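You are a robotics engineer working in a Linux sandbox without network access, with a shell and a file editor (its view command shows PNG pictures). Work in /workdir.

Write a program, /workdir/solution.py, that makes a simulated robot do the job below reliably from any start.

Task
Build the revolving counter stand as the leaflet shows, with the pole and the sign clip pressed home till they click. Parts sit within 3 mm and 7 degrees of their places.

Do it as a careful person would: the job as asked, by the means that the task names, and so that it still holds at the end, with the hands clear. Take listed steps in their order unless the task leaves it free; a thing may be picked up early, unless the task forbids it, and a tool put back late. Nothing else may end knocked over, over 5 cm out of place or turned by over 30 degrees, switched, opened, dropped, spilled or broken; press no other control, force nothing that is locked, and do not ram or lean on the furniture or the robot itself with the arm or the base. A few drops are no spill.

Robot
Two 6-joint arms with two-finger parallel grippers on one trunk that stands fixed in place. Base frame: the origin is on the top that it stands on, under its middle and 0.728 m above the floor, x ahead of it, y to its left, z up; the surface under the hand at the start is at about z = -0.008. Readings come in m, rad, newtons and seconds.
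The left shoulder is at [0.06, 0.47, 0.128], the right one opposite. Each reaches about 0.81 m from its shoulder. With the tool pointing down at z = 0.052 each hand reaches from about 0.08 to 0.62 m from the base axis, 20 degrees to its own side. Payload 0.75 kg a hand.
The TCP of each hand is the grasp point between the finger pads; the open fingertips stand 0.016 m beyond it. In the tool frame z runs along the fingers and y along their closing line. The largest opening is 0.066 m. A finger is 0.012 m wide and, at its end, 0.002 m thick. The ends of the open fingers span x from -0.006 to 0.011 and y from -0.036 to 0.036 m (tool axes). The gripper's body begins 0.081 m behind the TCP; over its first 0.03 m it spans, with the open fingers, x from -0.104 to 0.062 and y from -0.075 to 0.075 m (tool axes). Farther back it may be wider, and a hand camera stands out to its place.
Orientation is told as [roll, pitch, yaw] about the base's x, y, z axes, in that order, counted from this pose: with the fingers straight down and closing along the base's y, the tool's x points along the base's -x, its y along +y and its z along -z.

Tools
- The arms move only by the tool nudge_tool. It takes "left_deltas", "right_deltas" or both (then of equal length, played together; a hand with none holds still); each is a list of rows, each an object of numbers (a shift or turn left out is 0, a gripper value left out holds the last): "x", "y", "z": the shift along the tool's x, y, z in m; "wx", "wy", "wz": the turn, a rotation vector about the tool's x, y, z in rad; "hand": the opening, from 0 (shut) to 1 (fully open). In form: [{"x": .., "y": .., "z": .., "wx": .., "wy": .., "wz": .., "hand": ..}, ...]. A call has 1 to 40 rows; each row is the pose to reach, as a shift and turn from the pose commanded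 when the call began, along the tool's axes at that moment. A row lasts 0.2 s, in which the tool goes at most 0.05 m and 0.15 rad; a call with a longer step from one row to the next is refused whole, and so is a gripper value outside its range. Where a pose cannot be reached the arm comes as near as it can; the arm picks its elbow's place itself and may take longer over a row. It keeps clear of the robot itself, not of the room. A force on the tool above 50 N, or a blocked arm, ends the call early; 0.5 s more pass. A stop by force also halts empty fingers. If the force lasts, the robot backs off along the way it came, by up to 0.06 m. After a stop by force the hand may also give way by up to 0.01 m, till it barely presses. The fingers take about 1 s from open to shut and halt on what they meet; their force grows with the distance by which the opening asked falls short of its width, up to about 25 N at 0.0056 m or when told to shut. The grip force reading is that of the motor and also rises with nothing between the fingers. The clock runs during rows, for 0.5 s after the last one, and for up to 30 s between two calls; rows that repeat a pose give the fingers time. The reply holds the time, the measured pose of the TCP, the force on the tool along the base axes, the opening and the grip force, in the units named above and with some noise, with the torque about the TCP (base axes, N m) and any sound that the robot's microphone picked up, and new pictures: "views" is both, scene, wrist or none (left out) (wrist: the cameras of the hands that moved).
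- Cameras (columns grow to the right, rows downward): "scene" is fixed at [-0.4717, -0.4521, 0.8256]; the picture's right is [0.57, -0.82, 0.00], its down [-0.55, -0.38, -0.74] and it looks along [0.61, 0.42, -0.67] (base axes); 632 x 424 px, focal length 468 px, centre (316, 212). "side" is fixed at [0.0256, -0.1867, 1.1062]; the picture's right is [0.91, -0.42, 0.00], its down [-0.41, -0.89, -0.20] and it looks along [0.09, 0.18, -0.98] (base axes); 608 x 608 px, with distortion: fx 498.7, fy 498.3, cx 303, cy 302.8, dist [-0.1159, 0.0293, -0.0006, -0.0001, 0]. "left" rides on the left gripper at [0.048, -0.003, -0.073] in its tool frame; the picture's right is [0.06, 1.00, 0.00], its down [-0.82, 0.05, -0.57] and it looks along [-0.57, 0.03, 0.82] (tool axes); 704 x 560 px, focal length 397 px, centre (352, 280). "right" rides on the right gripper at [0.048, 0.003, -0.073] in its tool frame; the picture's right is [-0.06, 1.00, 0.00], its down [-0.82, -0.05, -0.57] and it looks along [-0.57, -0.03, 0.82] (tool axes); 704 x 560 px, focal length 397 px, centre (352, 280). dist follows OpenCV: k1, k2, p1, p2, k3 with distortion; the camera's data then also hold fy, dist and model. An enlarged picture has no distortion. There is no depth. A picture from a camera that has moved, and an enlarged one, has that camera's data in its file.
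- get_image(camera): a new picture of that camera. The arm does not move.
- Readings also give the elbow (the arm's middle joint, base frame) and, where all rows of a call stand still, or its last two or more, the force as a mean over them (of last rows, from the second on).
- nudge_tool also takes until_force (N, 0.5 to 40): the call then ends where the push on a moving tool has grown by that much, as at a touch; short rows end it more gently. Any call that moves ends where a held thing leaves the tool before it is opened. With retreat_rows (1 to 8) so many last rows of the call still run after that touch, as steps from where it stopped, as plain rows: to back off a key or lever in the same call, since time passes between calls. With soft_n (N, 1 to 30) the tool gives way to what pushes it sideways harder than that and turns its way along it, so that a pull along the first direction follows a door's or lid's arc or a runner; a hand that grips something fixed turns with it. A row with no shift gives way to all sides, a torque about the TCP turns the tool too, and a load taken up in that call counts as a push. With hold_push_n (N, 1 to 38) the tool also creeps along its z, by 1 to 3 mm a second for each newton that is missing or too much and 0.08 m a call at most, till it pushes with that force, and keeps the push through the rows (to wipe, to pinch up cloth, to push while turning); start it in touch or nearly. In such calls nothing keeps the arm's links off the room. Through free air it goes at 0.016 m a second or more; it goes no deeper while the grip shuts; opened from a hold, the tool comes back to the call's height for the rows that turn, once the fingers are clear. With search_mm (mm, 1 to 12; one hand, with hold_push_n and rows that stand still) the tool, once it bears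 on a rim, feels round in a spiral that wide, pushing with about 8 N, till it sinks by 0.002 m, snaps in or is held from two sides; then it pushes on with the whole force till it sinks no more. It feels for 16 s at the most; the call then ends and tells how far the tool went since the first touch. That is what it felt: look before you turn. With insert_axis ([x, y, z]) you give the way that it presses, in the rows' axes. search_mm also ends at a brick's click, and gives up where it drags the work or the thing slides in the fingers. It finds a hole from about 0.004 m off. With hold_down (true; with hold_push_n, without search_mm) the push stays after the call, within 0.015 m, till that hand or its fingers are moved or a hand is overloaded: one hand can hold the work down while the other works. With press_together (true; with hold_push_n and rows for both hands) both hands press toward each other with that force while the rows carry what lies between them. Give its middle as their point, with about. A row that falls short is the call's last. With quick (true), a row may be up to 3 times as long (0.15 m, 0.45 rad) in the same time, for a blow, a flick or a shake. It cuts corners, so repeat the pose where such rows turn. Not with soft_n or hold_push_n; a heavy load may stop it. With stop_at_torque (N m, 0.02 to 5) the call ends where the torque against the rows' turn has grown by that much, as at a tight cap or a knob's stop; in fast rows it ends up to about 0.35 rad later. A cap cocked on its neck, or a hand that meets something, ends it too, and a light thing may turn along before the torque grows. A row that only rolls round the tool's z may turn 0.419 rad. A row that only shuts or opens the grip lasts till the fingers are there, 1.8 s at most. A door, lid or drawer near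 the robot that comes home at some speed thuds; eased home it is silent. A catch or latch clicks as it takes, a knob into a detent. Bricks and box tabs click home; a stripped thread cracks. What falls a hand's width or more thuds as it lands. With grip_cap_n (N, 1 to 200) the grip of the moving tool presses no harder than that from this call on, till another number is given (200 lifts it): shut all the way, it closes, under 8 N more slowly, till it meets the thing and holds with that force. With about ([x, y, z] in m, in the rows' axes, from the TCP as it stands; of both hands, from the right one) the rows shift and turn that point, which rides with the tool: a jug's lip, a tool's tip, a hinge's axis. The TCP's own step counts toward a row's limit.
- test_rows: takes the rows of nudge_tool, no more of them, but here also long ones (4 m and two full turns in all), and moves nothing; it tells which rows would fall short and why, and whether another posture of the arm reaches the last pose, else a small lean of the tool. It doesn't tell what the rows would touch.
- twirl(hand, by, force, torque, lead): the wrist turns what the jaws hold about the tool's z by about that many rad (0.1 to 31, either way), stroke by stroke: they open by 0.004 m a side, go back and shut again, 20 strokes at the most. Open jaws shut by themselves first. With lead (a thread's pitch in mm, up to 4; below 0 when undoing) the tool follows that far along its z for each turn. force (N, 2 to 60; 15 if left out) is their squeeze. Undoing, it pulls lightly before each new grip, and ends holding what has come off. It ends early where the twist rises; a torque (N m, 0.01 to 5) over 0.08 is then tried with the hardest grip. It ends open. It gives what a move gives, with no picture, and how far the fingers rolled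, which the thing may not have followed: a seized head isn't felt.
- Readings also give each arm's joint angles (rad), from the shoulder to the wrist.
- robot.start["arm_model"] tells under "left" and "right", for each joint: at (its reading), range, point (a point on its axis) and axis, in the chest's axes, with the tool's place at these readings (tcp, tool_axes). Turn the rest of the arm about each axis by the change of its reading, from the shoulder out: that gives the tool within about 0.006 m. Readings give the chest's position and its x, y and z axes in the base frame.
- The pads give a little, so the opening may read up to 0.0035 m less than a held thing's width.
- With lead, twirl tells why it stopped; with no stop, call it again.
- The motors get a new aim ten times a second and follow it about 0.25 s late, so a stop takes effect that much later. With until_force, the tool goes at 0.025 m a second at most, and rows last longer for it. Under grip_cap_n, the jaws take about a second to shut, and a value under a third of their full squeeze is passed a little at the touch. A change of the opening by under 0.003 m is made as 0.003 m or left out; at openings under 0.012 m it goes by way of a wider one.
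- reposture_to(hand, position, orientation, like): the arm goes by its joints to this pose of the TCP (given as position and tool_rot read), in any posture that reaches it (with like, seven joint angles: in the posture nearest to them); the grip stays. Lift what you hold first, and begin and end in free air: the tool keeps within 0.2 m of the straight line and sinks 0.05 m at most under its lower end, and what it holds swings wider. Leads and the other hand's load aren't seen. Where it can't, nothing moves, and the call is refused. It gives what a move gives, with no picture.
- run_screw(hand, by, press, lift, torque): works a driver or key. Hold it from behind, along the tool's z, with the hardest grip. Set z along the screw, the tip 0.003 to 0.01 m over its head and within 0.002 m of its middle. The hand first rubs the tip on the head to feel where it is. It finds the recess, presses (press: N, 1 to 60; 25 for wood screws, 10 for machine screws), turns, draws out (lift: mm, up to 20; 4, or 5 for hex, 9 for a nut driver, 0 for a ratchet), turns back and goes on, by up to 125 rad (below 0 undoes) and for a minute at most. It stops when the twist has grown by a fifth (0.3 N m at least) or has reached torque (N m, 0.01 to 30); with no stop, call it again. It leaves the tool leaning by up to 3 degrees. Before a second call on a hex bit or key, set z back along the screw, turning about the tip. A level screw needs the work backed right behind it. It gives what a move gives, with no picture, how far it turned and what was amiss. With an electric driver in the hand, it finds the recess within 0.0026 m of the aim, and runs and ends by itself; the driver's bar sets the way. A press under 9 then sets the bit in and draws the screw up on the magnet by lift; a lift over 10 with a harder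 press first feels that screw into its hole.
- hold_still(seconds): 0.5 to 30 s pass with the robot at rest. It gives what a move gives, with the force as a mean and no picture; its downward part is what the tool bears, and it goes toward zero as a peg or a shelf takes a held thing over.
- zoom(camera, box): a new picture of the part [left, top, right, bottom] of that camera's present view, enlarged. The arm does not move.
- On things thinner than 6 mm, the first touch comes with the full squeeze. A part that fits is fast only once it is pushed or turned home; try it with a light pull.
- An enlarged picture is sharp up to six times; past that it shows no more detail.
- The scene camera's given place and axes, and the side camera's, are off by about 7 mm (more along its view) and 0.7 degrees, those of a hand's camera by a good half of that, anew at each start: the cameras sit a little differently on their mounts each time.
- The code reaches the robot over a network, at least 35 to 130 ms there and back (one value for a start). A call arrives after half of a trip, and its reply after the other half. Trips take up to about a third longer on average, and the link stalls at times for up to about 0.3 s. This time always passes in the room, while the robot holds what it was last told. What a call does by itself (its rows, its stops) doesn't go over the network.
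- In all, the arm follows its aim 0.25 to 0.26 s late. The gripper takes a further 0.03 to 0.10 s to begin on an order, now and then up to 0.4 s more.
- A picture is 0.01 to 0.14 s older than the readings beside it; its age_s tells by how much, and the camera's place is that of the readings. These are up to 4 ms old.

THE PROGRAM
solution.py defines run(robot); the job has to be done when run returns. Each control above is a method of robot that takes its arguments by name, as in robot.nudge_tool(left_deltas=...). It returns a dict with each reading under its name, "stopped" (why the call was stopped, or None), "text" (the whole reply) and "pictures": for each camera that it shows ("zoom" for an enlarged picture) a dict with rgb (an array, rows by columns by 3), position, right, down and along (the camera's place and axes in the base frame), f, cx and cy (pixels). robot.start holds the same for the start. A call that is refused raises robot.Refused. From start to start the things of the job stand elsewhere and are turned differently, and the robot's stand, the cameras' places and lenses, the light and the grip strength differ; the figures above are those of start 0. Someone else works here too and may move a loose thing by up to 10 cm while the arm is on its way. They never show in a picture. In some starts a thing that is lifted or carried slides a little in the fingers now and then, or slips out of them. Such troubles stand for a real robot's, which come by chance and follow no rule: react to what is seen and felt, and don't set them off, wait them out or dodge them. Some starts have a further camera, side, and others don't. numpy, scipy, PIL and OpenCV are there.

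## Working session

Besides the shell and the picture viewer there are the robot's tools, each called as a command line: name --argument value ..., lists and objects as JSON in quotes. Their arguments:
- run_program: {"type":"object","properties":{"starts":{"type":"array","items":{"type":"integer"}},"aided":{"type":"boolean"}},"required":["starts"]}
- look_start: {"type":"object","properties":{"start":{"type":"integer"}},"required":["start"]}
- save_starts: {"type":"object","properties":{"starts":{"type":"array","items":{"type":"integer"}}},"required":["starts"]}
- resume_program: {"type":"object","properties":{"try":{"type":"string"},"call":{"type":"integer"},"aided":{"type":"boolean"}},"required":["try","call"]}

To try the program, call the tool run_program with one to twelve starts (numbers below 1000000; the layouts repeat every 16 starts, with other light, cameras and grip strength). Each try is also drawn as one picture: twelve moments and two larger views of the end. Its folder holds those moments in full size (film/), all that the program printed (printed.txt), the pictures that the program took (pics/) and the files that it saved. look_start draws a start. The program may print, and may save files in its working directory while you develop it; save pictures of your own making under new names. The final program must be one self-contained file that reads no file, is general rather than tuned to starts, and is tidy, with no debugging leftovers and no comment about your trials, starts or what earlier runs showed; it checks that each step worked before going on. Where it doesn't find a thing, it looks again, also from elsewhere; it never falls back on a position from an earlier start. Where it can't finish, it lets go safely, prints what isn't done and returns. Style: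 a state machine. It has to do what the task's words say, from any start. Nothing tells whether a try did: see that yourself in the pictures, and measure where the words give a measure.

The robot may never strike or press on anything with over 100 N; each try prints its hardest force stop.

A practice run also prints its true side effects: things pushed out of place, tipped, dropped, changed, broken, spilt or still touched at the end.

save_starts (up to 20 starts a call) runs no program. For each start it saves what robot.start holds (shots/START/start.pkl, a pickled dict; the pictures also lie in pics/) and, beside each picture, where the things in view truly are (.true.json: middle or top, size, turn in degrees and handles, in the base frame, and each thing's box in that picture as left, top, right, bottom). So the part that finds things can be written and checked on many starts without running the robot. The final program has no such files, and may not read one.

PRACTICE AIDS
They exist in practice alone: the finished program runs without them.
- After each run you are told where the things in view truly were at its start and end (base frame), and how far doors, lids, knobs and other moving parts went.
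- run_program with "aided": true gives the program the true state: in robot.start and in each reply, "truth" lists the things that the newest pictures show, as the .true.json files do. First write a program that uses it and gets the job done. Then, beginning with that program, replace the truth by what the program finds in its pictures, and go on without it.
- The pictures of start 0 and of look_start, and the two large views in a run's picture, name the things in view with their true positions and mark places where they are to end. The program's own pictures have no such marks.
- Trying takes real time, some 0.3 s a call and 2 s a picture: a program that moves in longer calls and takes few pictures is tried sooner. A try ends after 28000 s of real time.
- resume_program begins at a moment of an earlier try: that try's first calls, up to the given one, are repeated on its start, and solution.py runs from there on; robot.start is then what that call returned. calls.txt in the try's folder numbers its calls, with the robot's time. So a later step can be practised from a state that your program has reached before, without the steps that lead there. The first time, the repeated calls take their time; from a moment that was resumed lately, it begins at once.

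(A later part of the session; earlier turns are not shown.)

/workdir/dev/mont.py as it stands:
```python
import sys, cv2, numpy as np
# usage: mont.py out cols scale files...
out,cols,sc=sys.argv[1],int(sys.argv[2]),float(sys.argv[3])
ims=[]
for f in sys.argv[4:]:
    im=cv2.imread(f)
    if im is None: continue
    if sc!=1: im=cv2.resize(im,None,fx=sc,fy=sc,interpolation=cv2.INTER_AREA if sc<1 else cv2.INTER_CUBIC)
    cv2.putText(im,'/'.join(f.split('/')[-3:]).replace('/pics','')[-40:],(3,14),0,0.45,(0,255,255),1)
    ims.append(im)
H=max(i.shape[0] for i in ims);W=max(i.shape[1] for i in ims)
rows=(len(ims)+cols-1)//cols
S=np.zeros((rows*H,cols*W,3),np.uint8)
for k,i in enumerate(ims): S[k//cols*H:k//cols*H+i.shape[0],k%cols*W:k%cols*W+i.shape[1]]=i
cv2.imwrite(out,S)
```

run_program --starts '[0]' --aided true

```text
start 0: the program ran to its end; ended at 5 s after 4 calls; force stops 0; side effects: none; picture: runs/010_start0/film.png
truly, at the start (base frame, m): cast stand foot middle [0.186, 0.063, 0.016], turned -113.0 degrees; bearing ring middle [0.041, 0.188, -0.002], turned -108.0 degrees; hook hub middle [0.092, 0.336, 0.005], turned -42.0 degrees; display hook middle [0.087, -0.149, 0.016], turned -1.0 degrees; display hook middle [0.086, -0.194, 0.016], turned -1.0 degrees; display hook middle [0.085, -0.24, 0.016], turned -1.0 degrees; display hook middle [0.084, -0.285, 0.016], turned -1.0 degrees; sign card middle [0.244, -0.26, 0.028], turned -91.0 degrees; stand pole middle [0.266, 0.249, 0.115], turned -91.0 degrees; sign clip middle [0.164, -0.162, 0.01], turned -83.0 degrees; leaflet middle [0.423, -0.351, 0.134], turned -101.0 degrees; carton of carded spares middle [0.552, 0.533, 0.042], turned -95.0 degrees
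truly, at the end (base frame, m): cast stand foot middle [0.186, 0.063, 0.016], turned -113.0 degrees; bearing ring middle [0.041, 0.188, -0.002], turned -108.0 degrees; hook hub middle [0.092, 0.336, 0.005], turned -42.0 degrees; display hook middle [0.087, -0.149, 0.016], turned -1.0 degrees; display hook middle [0.086, -0.194, 0.016], turned -1.0 degrees; display hook middle [0.085, -0.24, 0.016], turned -1.0 degrees; display hook middle [0.084, -0.285, 0.016], turned -1.0 degrees; sign card middle [0.244, -0.26, 0.028], turned -91.0 degrees; stand pole middle [0.266, 0.249, 0.115], turned -91.0 degrees; sign clip middle [0.164, -0.162, 0.01], turned -83.0 degrees; leaflet middle [0.423, -0.351, 0.134], turned -101.0 degrees
File "solution.py", line 1378, in run
    try: _run(Spy(robot))
         ~~~~^^^^^^^^^^^^
  File "solution.py", line 1308, in run
    Job(robot).survey()
    ~~~~~~~~~~~~~~~~~^^
  File "solution.py", line 1299, in survey
    self.park(scene.arms[1])
    ~~~~~~~~~^^^^^^^^^^^^^^^
  File "solution.py", line 1289, in park
    self.go(arm, self.overview(arm, 0.2, 50, 0, 0))
    ~~~~~~~^^^^^^^^^^^^^^^^^^^^^^^^^^^^^^^^^^^^^^^^
  File "solution.py", line 1280, in go
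    arm.travel(space.route(arm.posture, posture), opening)
               ~~~~~~~~~~~^^^^^^^^^^^^^^^^^^^^^^
  File "solution.py", line 1042, in route
    raise Setback("no clear way was found")
<run_path>.Setback: no clear way was found
```

```bash
cd /workdir; R=$(ls -d runs/* | tail -1); cat $R/log.txt | cut -c1-170; python3 dev/mont.py dev/m.png 4 0.6 $R/v0{03,04,05,06,07,08,09,10,11,12}.jpg
```

```text
[  0]    v001 l fingers      share 0.99 n 148 surprise 1.9 moved [0. 0. 0.] [0. 0. 0.] at [314.3 277.4 284.6] s 1.0000
[  0]    v002 r fingers      share 1.00 n 148 surprise 1.4 moved [0. 0. 0.] [0. 0. 0.] at [348.5 -66.1 236.9] s 1.0000
[  4] Traceback (most recent call last):
  File "solution.py", line 1378, in run
    try: _run(Spy(robot))
         ~~~~^^^^^^^^^^^^
  File "solution.py", line 1308, in run
    Job(robot).survey()
    ~~~~~~~~~~~~~~~~~^^
  File "solution.py", line 1299, in survey
    self.park(scene.arms[1])
    ~~~~~~~~~^^^^^^^^^^^^^^^
  File "solution.py", line 1289, in park
    self.go(arm, self.overview(arm, 0.2, 50, 0, 0))
    ~~~~~~~^^^^^^^^^^^^^^^^^^^^^^^^^^^^^^^^^^^^^^^^
  File "solution.py", line 1280, in go
    arm.travel(space.route(arm.posture, posture), opening)
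               ~~~~~~~~~~~^^^^^^^^^^^^^^^^^^^^^^
  File "solution.py", line 1042, in route
    raise Setback("no clear way was found")
<run_path>.Setback: no clear way was found

[  4] scale 1.0000 +- 0.0500 table -5.0
[  4] left offsets [0. 0. 0. 0. 0. 0.] flex [0. 0. 0. 0. 0. 0.] learned [0. 0. 0. 0. 0. 0.] [ 0. -2.  0.  0.  0.  0.]
[  4] right offsets [0. 0. 0. 0. 0. 0.] flex [0. 0. 0. 0. 0. 0.] learned [0. 0. 0. 0. 0. 0.] [ 0.  -0.2  0.   0.   0.   0. ]
[  4] real 3 s, cpu 1 s[ WARN:0@0.007] global loadsave.cpp:275 findDecoder imread_('runs/010_start0/v003.jpg'): can't open/read file: check file path/integrity
[ WARN:0@0.007] global loadsave.cpp:275 findDecoder imread_('runs/010_start0/v004.jpg'): can't open/read file: check file path/integrity
[ WARN:0@0.007] global loadsave.cpp:275 findDecoder imread_('runs/010_start0/v005.jpg'): can't open/read file: check file path/integrity
[ WARN:0@0.007] global loadsave.cpp:275 findDecoder imread_('runs/010_start0/v006.jpg'): can't open/read file: check file path/integrity
[ WARN:0@0.007] global loadsave.cpp:275 findDecoder imread_('runs/010_start0/v007.jpg'): can't open/read file: check file path/integrity
[ WARN:0@0.007] global loadsave.cpp:275 findDecoder imread_('runs/010_start0/v008.jpg'): can't open/read file: check file path/integrity
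[ WARN:0@0.007] global loadsave.cpp:275 findDecoder imread_('runs/010_start0/v009.jpg'): can't open/read file: check file path/integrity
[ WARN:0@0.007] global loadsave.cpp:275 findDecoder imread_('runs/010_start0/v010.jpg'): can't open/read file: check file path/integrity
[ WARN:0@0.007] global loadsave.cpp:275 findDecoder imread_('runs/010_start0/v011.jpg'): can't open/read file: check file path/integrity
[ WARN:0@0.007] global loadsave.cpp:275 findDecoder imread_('runs/010_start0/v012.jpg'): can't open/read file: check file path/integrity
Traceback (most recent call last):
  File "/workdir/dev/mont.py", line 11, in <module>
    H=max(i.shape[0] for i in ims);W=max(i.shape[1] for i in ims)
ValueError: max() iterable argument is empty
```

View /workdir/dev/m.png

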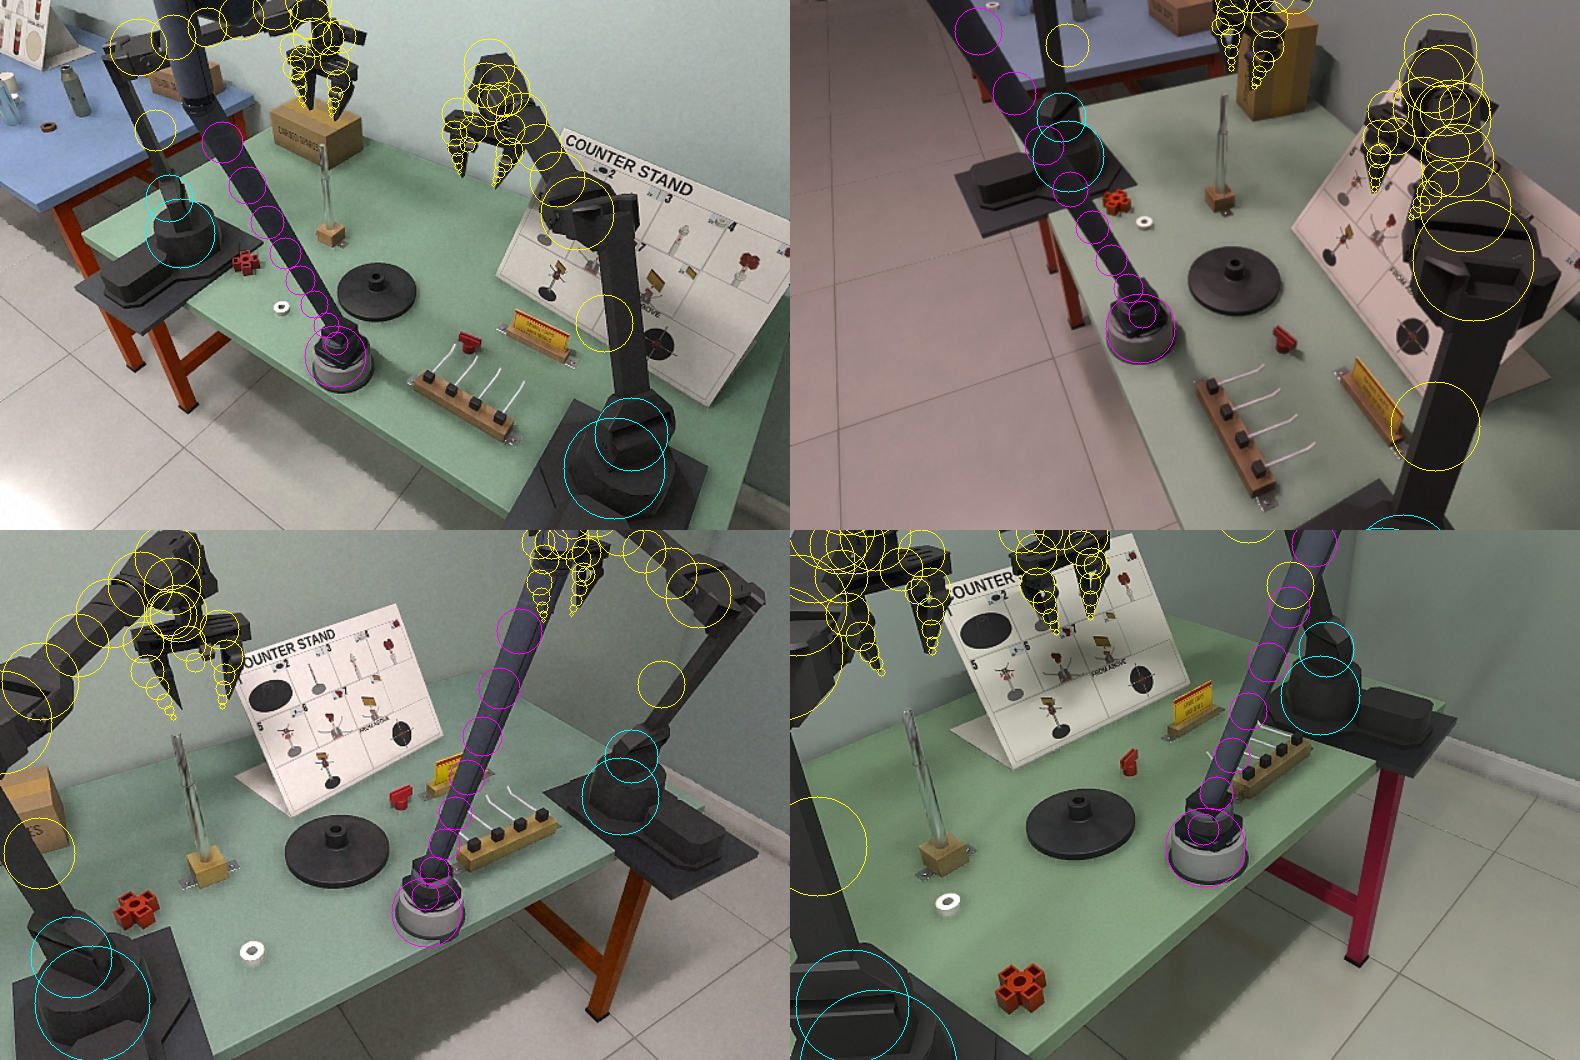

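```bash
cd /workdir; ls; ls dev dev/src; wc -l dev/src/*.py; cat dev/src/s00_head.py dev/src/s10_shape.py dev/src/s20_parts.py
```

```text
dev
pics
runs
shots
solution.py
start0
dev:
__pycache__
a1.py
a2.py
a3.py
a4.py
a5.py
a6.py
base0.py
build.py
cal_left.pkl
debug.py
dims.py
e1.py
e2.py
e3.py
e4.py
e5.py
f1.py
f2.py
f3.py
f4.py
f5.py
final.py
g1.py
g2.py
g3.py
kin.py
m.png
m2.png
mont.py
replay.py
sheet.py
sheet_scene.png
sheet_side.png
src

dev/src:
s00_head.py
s10_shape.py
s20_parts.py
s30_vision.py
s40_chain.py
s50_belief.py
s55_arm.py
s60_plan.py
s65_scene.py
s70_job.py
   94 dev/src/s00_head.py
  128 dev/src/s10_shape.py
  146 dev/src/s20_parts.py
  209 dev/src/s30_vision.py
   81 dev/src/s40_chain.py
   99 dev/src/s50_belief.py
  203 dev/src/s55_arm.py
   82 dev/src/s60_plan.py
  222 dev/src/s65_scene.py
   44 dev/src/s70_job.py
 1308 total
"""Build the revolving counter stand: pole, bearing ring, hub, four hooks, sign clip and sign card."""

import cv2
import numpy as np
from scipy.spatial.transform import Rotation

MM = 0.001
DEG = np.pi / 180
EX, EY, EZ = np.eye(3)
TOOL_DOWN = np.diag([-1.0, 1.0, -1.0])


# ---------------------------------------------------------------- geometry

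def unit(v):
    return v / (np.linalg.norm(v, axis=-1, keepdims=True) + 1e-12)


def rot(vector):
    return cv2.Rodrigues(np.asarray(vector, float))[0]


def rotvec(matrix):
    return Rotation.from_matrix(matrix).as_rotvec()


def frame(rotation=None, position=(0, 0, 0)):
    pose = np.eye(4)
    if rotation is not None:
        pose[:3, :3] = rotation
    pose[:3, 3] = position
    return pose


def upright(position, yaw=0.0):
    return frame(rot(EZ * yaw), position)


def inv(pose):
    return frame(pose[:3, :3].T, -pose[:3, :3].T @ pose[:3, 3])


def apply(pose, points):
    return np.asarray(points) @ pose[:3, :3].T + pose[:3, 3]


def shifted(pose, shift):
    return frame(pose[:3, :3], pose[:3, 3] + shift)


def stepped(pose, step):
    """The pose shifted by step[:3] and turned about its own origin by step[3:], both in the parent's axes."""
    return frame(rot(step[3:6]) @ pose[:3, :3], pose[:3, 3] + step[:3])


def gap(pose, origin):
    """The step that takes origin to pose."""
    return np.r_[pose[:3, 3] - origin[:3, 3], rotvec(pose[:3, :3] @ origin[:3, :3].T)]


def wrap(angle, period=2 * np.pi):
    return (angle + period / 2) % period - period / 2


def heading(vector):
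    return float(np.arctan2(vector[1], vector[0]))


def flat(angle):
    return np.array([np.cos(angle), np.sin(angle), 0.0])


def angle_between(a, b):
    return float(np.arctan2(np.linalg.norm(np.cross(a, b)), np.dot(a, b)))


def turn_onto(a, b):
    """The smallest rotation that takes direction a to direction b."""
    return rot(unit(np.cross(a, b)) * angle_between(a, b))


def tool_axes(azimuth, tilt):
    """Fingers closing level, pointing down and leaning by tilt toward the azimuth."""
    return rot(EZ * azimuth) @ rot(-EY * tilt) @ TOOL_DOWN


def spread(shift, turn):
    """A covariance of a step from its standard deviations."""
    return np.diag(np.r_[np.ones(3) * shift, np.ones(3) * turn] ** 2)


def turned_spread(cov, rotation):
    both = np.kron(np.eye(2), rotation)
    return both @ cov @ both.T


# ---------------------------------------------------------------- shapes as edge models

PLAIN, RED, WHITE, DARK, YELLOW, WOOD = range(6)


class Shape:
    """Sampled edges with rounded corners, and the convex solids that can hide them. Built in millimetres."""

    def __init__(self):
        self.samples = np.zeros((0, 16))
        self.solids, self.screens = [], []

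    def add(self, centres, tangent, first, second, radius, side, colour, weight):
        block = np.zeros((len(centres), 16))
        block[:, 0:3], block[:, 3:6], block[:, 6:9], block[:, 9:12] = centres * MM, tangent, first, second
        block[:, 12:] = radius * MM, side, colour, weight
        self.samples = np.vstack([self.samples, block])

    @staticmethod
    def stations(a, b, pitch):
        a, b = np.array(a, float), np.array(b, float)
        count = max(2, int(np.linalg.norm(b - a) / pitch))
        return a + np.outer((np.arange(count) + 0.5) / count, b - a), unit(b - a)

    def edge(self, a, b, first, second, fillet, colour, pitch=2.0, weight=1.0):
        """A straight edge between two faces with the given outward normals."""
        centres, tangent = self.stations(a, b, pitch)
        centres = centres - fillet * (first + second) / (1 + first @ second)
        self.add(centres, tangent, first, second, fillet, 0, colour, weight)

    def circle(self, radius, z, first, second, fillet, colour, count=36, weight=1.0):
        """A round edge about z between two faces whose normals are given as (outward, upward)."""
        angle = (np.arange(count) + 0.5) * 2 * np.pi / count
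        out = np.c_[np.cos(angle), np.sin(angle), np.zeros(count)]
        first, second = unit(out * first[0] + EZ * first[1]), unit(out * second[0] + EZ * second[1])
        centres = out * radius + EZ * z - fillet * (first + second) / (1 + first[0] @ second[0])
        self.add(centres, np.cross(EZ, out), first, second, fillet, 0, colour, weight)

    def rod(self, a, b, radius, colour, pitch=2.0, weight=1.0):
        centres, tangent = self.stations(a, b, pitch)
        for side in (-1, 1):
            self.add(centres, tangent, 0, 0, radius, side, colour, weight)
        self.prism(a, b, radius)

    def prism(self, a, b, radius):
        a, b = np.array(a, float), np.array(b, float)
        axis = unit(b - a)
        across = unit(np.cross(axis, [0.3, 0.9, 0.1]))
        normals = np.array([rot(axis * k * np.pi / 6) @ across for k in range(12)])
        offsets = np.r_[normals @ a + radius * 0.96 - 0.15, axis @ b - 0.25, -axis @ a - 0.25]
        self.solids.append((np.vstack([normals, axis, -axis]), offsets * MM))

    def block(self, low, high, inset=0.0):
        self.solids.append((np.vstack([np.eye(3), -np.eye(3)]), (np.r_[high, -np.array(low, float)] - inset) * MM))

    def box(self, low, high, fillet, colour, pitch=2.0, skip=(), weight=1.0):
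        """A box; skip names faces, as (axis, sign), whose edges do not show."""
        bounds = {-1: np.array(low, float), 1: np.array(high, float)}
        for k in range(3):
            i, j = (k + 1) % 3, (k + 2) % 3
            for si in (-1, 1):
                for sj in (-1, 1):
                    if (i, si) in skip or (j, sj) in skip:
                        continue
                    a = np.zeros(3)
                    a[i], a[j] = bounds[si][i], bounds[sj][j]
                    b = a.copy()
                    a[k], b[k] = low[k] + fillet, high[k] - fillet
                    if b[k] - a[k] > 2.0:
                        self.edge(a, b, np.eye(3)[i] * si, np.eye(3)[j] * sj, fillet, colour, pitch, weight)
        self.block(low, high, 0.2 + 0.35 * fillet)

    def mouth(self, low, high, z, fillet, colour, pitch=2.0):
        """The rim of a rectangular hole in a face that looks up."""
        (x0, y0), (x1, y1) = low, high
        for a, b, inward in (((x0, y0 + 1), (x0, y1 - 1), EX), ((x1, y0 + 1), (x1, y1 - 1), -EX),
                             ((x0 + 1, y0), (x1 - 1, y0), EY), ((x0 + 1, y1), (x1 - 1, y1), -EY)):
            self.edge((*a, z), (*b, z), EZ, inward, fillet, colour, pitch)

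    def join(self, other, pose=np.eye(4)):
        """Add another shape at a pose whose position is in metres at nominal size."""
        block = other.samples.copy()
        block[:, 0:3] = apply(pose, block[:, 0:3])
        for k in (3, 6, 9):
            block[:, k:k + 3] = block[:, k:k + 3] @ pose[:3, :3].T
        self.samples = np.vstack([self.samples, block])
        self.solids += moved_solids(other.solids, pose)
        return self

    def outline(self, eye):
        """Points, tangents and outward normals of the edges seen from eye, which are on, and which are rims."""
        s = self.samples
        centre, tangent, first, second, radius, side = s[:, :3], s[:, 3:6], s[:, 6:9], s[:, 9:12], s[:, 12], s[:, 13]
        ray = centre - eye
        square = ray - tangent * np.sum(ray * tangent, 1, keepdims=True)
        sine = np.minimum(radius / (np.linalg.norm(square, axis=1) + 1e-9), 0.9)[:, None]
        square = unit(square)
        across = np.cross(tangent, square)
        sign = np.where(side != 0, side, np.sign(np.sum(across * (first + second), 1)))[:, None]
        grazing = sign * across * np.sqrt(1 - sine ** 2) - sine * square
        facing = np.c_[-np.sum(first * square, 1), -np.sum(second * square, 1)]
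        rim = (side != 0) | (facing.min(1) < 0.08)
        on = ((side != 0) | (facing.max(1) > 0.02)) & (np.abs(np.sum(unit(ray) * tangent, 1)) < 0.985)
        normal = np.where(rim[:, None], grazing, unit(first + second))
        return centre + normal * radius[:, None], tangent, normal, on, rim


def moved_solids(solids, pose, scale=1.0):
    result = []
    for normals, offsets in solids:
        normals = normals @ pose[:3, :3].T
        result.append((normals, offsets * scale + normals @ pose[:3, 3]))
    return result


def hidden(points, eye, solids):
    """Which points have one of the convex solids between them and the eye."""
    result = np.zeros(len(points), bool)
    for normals, offsets in solids:
        room = offsets - points @ normals.T
        rate = (eye - points) @ normals.T
        reach = room / np.where(np.abs(rate) < 1e-12, 1e-12, rate)
        enter = np.where(rate < 0, reach, 0).max(1)
        leave = np.where(rate >= 0, reach, 1).min(1)
        result |= np.maximum(enter, 0) < np.minimum(leave, 1)
    return result


# ---------------------------------------------------------------- the parts, in millimetres at nominal size

UP, DOWN, OUT, IN = (0, 1), (0, -1), (1, 0), (-1, 0)
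BOSS_TOP, SPIGOT, SHOULDER, POLE_TOP = 50.0, 32.0, 167.0, 250.0
RING_HEIGHT, HUB_HEIGHT, POCKET, TANG = 12.0, 26.0, 21.2, 17.8
CLIP_BORE, SLOT_FLOOR, CLIP_TOP, CARD_HEIGHT = 17.0, 22.4, 37.2, 65.8


def foot_shape():
    shape = Shape()
    shape.circle(85, 11, (0.2, 1), OUT, 2, DARK, 72)
    shape.circle(85, 0, DOWN, OUT, 0, DARK, 72)
    shape.prism((0, 0, 0), (0, 0, 11), 85)
    shape.circle(8.7, BOSS_TOP, UP, IN, 0.3, DARK)
    shape.circle(17.2, BOSS_TOP, UP, OUT, 1.2, DARK)
    shape.rod((0, 0, 28), (0, 0, BOSS_TOP), 17.2, DARK)
    return shape


def pole_shape():
    shape = Shape()
    shape.rod((0, 0, 2.5), (0, 0, SPIGOT), 8, PLAIN)
    shape.rod((0, 0, SPIGOT), (0, 0, SHOULDER), 10, PLAIN, 5, 0.5)
    shape.rod((0, 0, SHOULDER), (0, 0, POLE_TOP - 2.5), 7, PLAIN, 3, 0.7)
    shape.circle(8, 2.2, (1, -0.8), OUT, 0, PLAIN, 24)
    shape.circle(10, SPIGOT, DOWN, OUT, 0, PLAIN, 24, 0.5)
    shape.circle(10, SHOULDER, UP, OUT, 0, PLAIN, 36)
    shape.circle(5.2, POLE_TOP, UP, (1, 0.6), 0, PLAIN, 36)
    return shape


def ring_shape():
    shape = Shape()
    shape.circle(16, RING_HEIGHT, UP, OUT, 0, WHITE)
    shape.circle(16, 0, DOWN, OUT, 0, WHITE)
    shape.circle(7.45, RING_HEIGHT, UP, IN, 0, WHITE, 24)
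    shape.rod((0, 0, 0), (0, 0, RING_HEIGHT), 16, WHITE)
    return shape


def hub_shape():
    shape, pocket = Shape(), Shape()
    shape.circle(7.45, HUB_HEIGHT, UP, IN, 0, RED, 24)
    shape.prism((0, 0, 0), (0, 0, HUB_HEIGHT), 15)
    pocket.box((12, -10.4, 0), (28.5, 10.4, HUB_HEIGHT), 0.75, RED, skip=[(0, -1)])
    pocket.mouth((16.8, -7.43), (25.55, 7.43), HUB_HEIGHT, 0.75, RED)
    for k in range(4):
        shape.join(pocket, upright((0, 0, 0), k * np.pi / 2))
    return shape


def hook_shape():
    shape, cap = Shape(), Shape()
    bend, tip = np.array([79, 0, 9.4]), np.array([90.2, 0, 19.4])
    shape.box((-7.05, -9, 0), (7.05, 9, 18), 1.5, DARK)
    shape.box((-3.95, -6.95, -TANG), (3.95, 6.95, 0), 0.9, DARK, skip=[(2, 1)])
    shape.rod((8, 0, 9.4), bend - 2 * EX, 2.22, WHITE, 3)
    shape.rod(bend + 2 * unit(tip - bend), tip, 2.22, WHITE, 1.5)
    cap.circle(2.22, 0, UP, OUT, 0, WHITE, 12)
    return shape.join(cap, frame(turn_onto(EZ, tip - bend), tip * MM))


def clip_shape():
    shape = Shape()
    shape.circle(12.42, 20.3, UP, OUT, 1.5, RED)
    shape.circle(12.42, 0, DOWN, OUT, 0, RED)
    shape.circle(8.3, 0, DOWN, (-1, -1), 0, RED)
    shape.rod((0, 0, 0), (0, 0, 20.3), 12.42, RED)
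    shape.box((-22, -5.5, 19.6), (22, 5.5, CLIP_TOP), 0.8, RED, skip=[(2, 1)])
    shape.solids.pop()
    shape.block((-22, -5.5, 19.6), (22, 5.5, SLOT_FLOOR), 0.45)
    for low, high in ((1.52, 5.5), (-5.5, -1.52)):
        cheek = Shape()
        cheek.box((-22, low, SLOT_FLOOR), (22, high, CLIP_TOP), 0.8, RED, skip=[(2, -1)])
        cheek.samples = cheek.samples[(np.abs(cheek.samples[:, 5]) < 0.5) | (np.abs(cheek.samples[:, 1]) < 3.5 * MM)]
        shape.join(cheek)
    return shape


def card_shape():
    shape = Shape()
    shape.box((-55, -1.26, 0), (55, 1.26, CARD_HEIGHT), 0.1, YELLOW, 3)
    for side in (-1, 1):
        shape.edge((-53, side * 1.26, 58), (53, side * 1.26, 58), EY * side, EY * side, 0, YELLOW, 3)
    return shape


def block_shape():
    shape = Shape()
    shape.box((-22.3, -22.3, 0), (22.3, 22.3, 33), 0.8, WOOD)
    return shape


def finger_shape(opening):
    """The edges of both fingers that the hand's own camera sees against the room, and the fingers' bulk."""
    shape = Shape()
    for side in (-1, 1):
        inner = opening / MM / 2 + 0.15

        def corner(near, outer, back):
            return np.array([8.38 + 0.205 * back if near else -1.52 - 0.352 * back,
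                             side * (inner + (1.84 + 0.425 * back if outer else 0.095 * back)), 16 - back])

        faces = np.array([[0, -side, -0.095], [0, side, 0.425], [1, 0, 0.205], [-1, 0, 0.352], [0, 0, 1]])
        inward, outward, near, far, _ = unit(faces)
        shape.edge(corner(1, 1, 0.5), corner(1, 1, 30), near, outward, 0, DARK, 1)
        shape.edge(corner(0, 0, 0.5), corner(0, 0, 40), far, inward, 0, DARK, 1.5)
        shape.edge(corner(0, 0, 0), corner(1, 0, 0), EZ, inward, 0, DARK, 0.7)
        shape.screens.append((faces, (np.sum(faces * [corner(0, 0, 0), corner(0, 1, 0), corner(1, 0, 0),
                                                      corner(0, 0, 0), corner(0, 0, 0)], 1) + 0.8) * MM))
        carrier = Shape()
        carrier.block((-25, min(side * (inner + 9), side * (inner + 75)), -90),
                      (19, max(side * (inner + 9), side * (inner + 75)), -38))
        shape.screens += carrier.solids
    return shape


class Kind:
    """What is known of one sort of thing.

    paint, mark: the colour to look for, and the point in the middle of that colour
    period: the turn about its z after which it looks the same, 0 for any turn
    bulk: rounded boxes that enclose it, as (centre, half sizes, radius)
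    """

    def __init__(self, name, shape, paint, mark, period, bulk):
        self.name, self.shape, self.paint, self.mark, self.period = name, shape, paint, np.array(mark) * MM, period
        self.bulk = [(np.array(centre) * MM, np.array(half) * MM, radius * MM) for centre, half, radius in bulk]
        self.size = np.linalg.norm(np.ptp(shape.samples[:, :3], axis=0))


FOOT = Kind("foot", foot_shape(), DARK, (0, 0, 18), 0,
            [((0, 0, 0), (72, 30, 0), 14), ((0, 0, 0), (30, 72, 0), 14), ((0, 0, 0), (55, 55, 0), 14),
             ((0, 0, 12), (25, 25, 0), 14), ((0, 0, 30), (0, 0, 8), 19)])
POLE = Kind("pole", pole_shape(), PLAIN, (0, 0, 125), 0, [((0, 0, 125), (0, 0, 116), 10)])
RING = Kind("bearing ring", ring_shape(), WHITE, (0, 0, 9), 0, [((0, 0, 6), (9, 9, 0), 7)])
HUB = Kind("hub", hub_shape(), RED, (0, 0, 18), np.pi / 2,
           [((0, 0, 13), (25, 7, 9), 4), ((0, 0, 13), (7, 25, 9), 4)])
HOOK = Kind("hook", hook_shape(), WHITE, (49, 0, 10), 2 * np.pi,
            [((0, 0, 0), (3, 5, 14), 4), ((43, 0, 9.4), (36, 0, 0), 3), ((85, 0, 15), (3, 0, 3), 4)])
CLIP = Kind("sign clip", clip_shape(), RED, (0, 0, 24), np.pi,
            [((0, 0, 10), (5, 5, 3), 8), ((0, 0, 28), (18, 1, 5), 5)])
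CARD = Kind("sign card", card_shape(), YELLOW, (0, 0, 36), np.pi, [((0, 0, 33), (53, 0, 31), 2.5)])
BLOCK = Kind("pole's block", block_shape(), WOOD, (0, 0, 27), np.pi / 2, [((0, 0, 16), (21, 21, 16), 2)])
```

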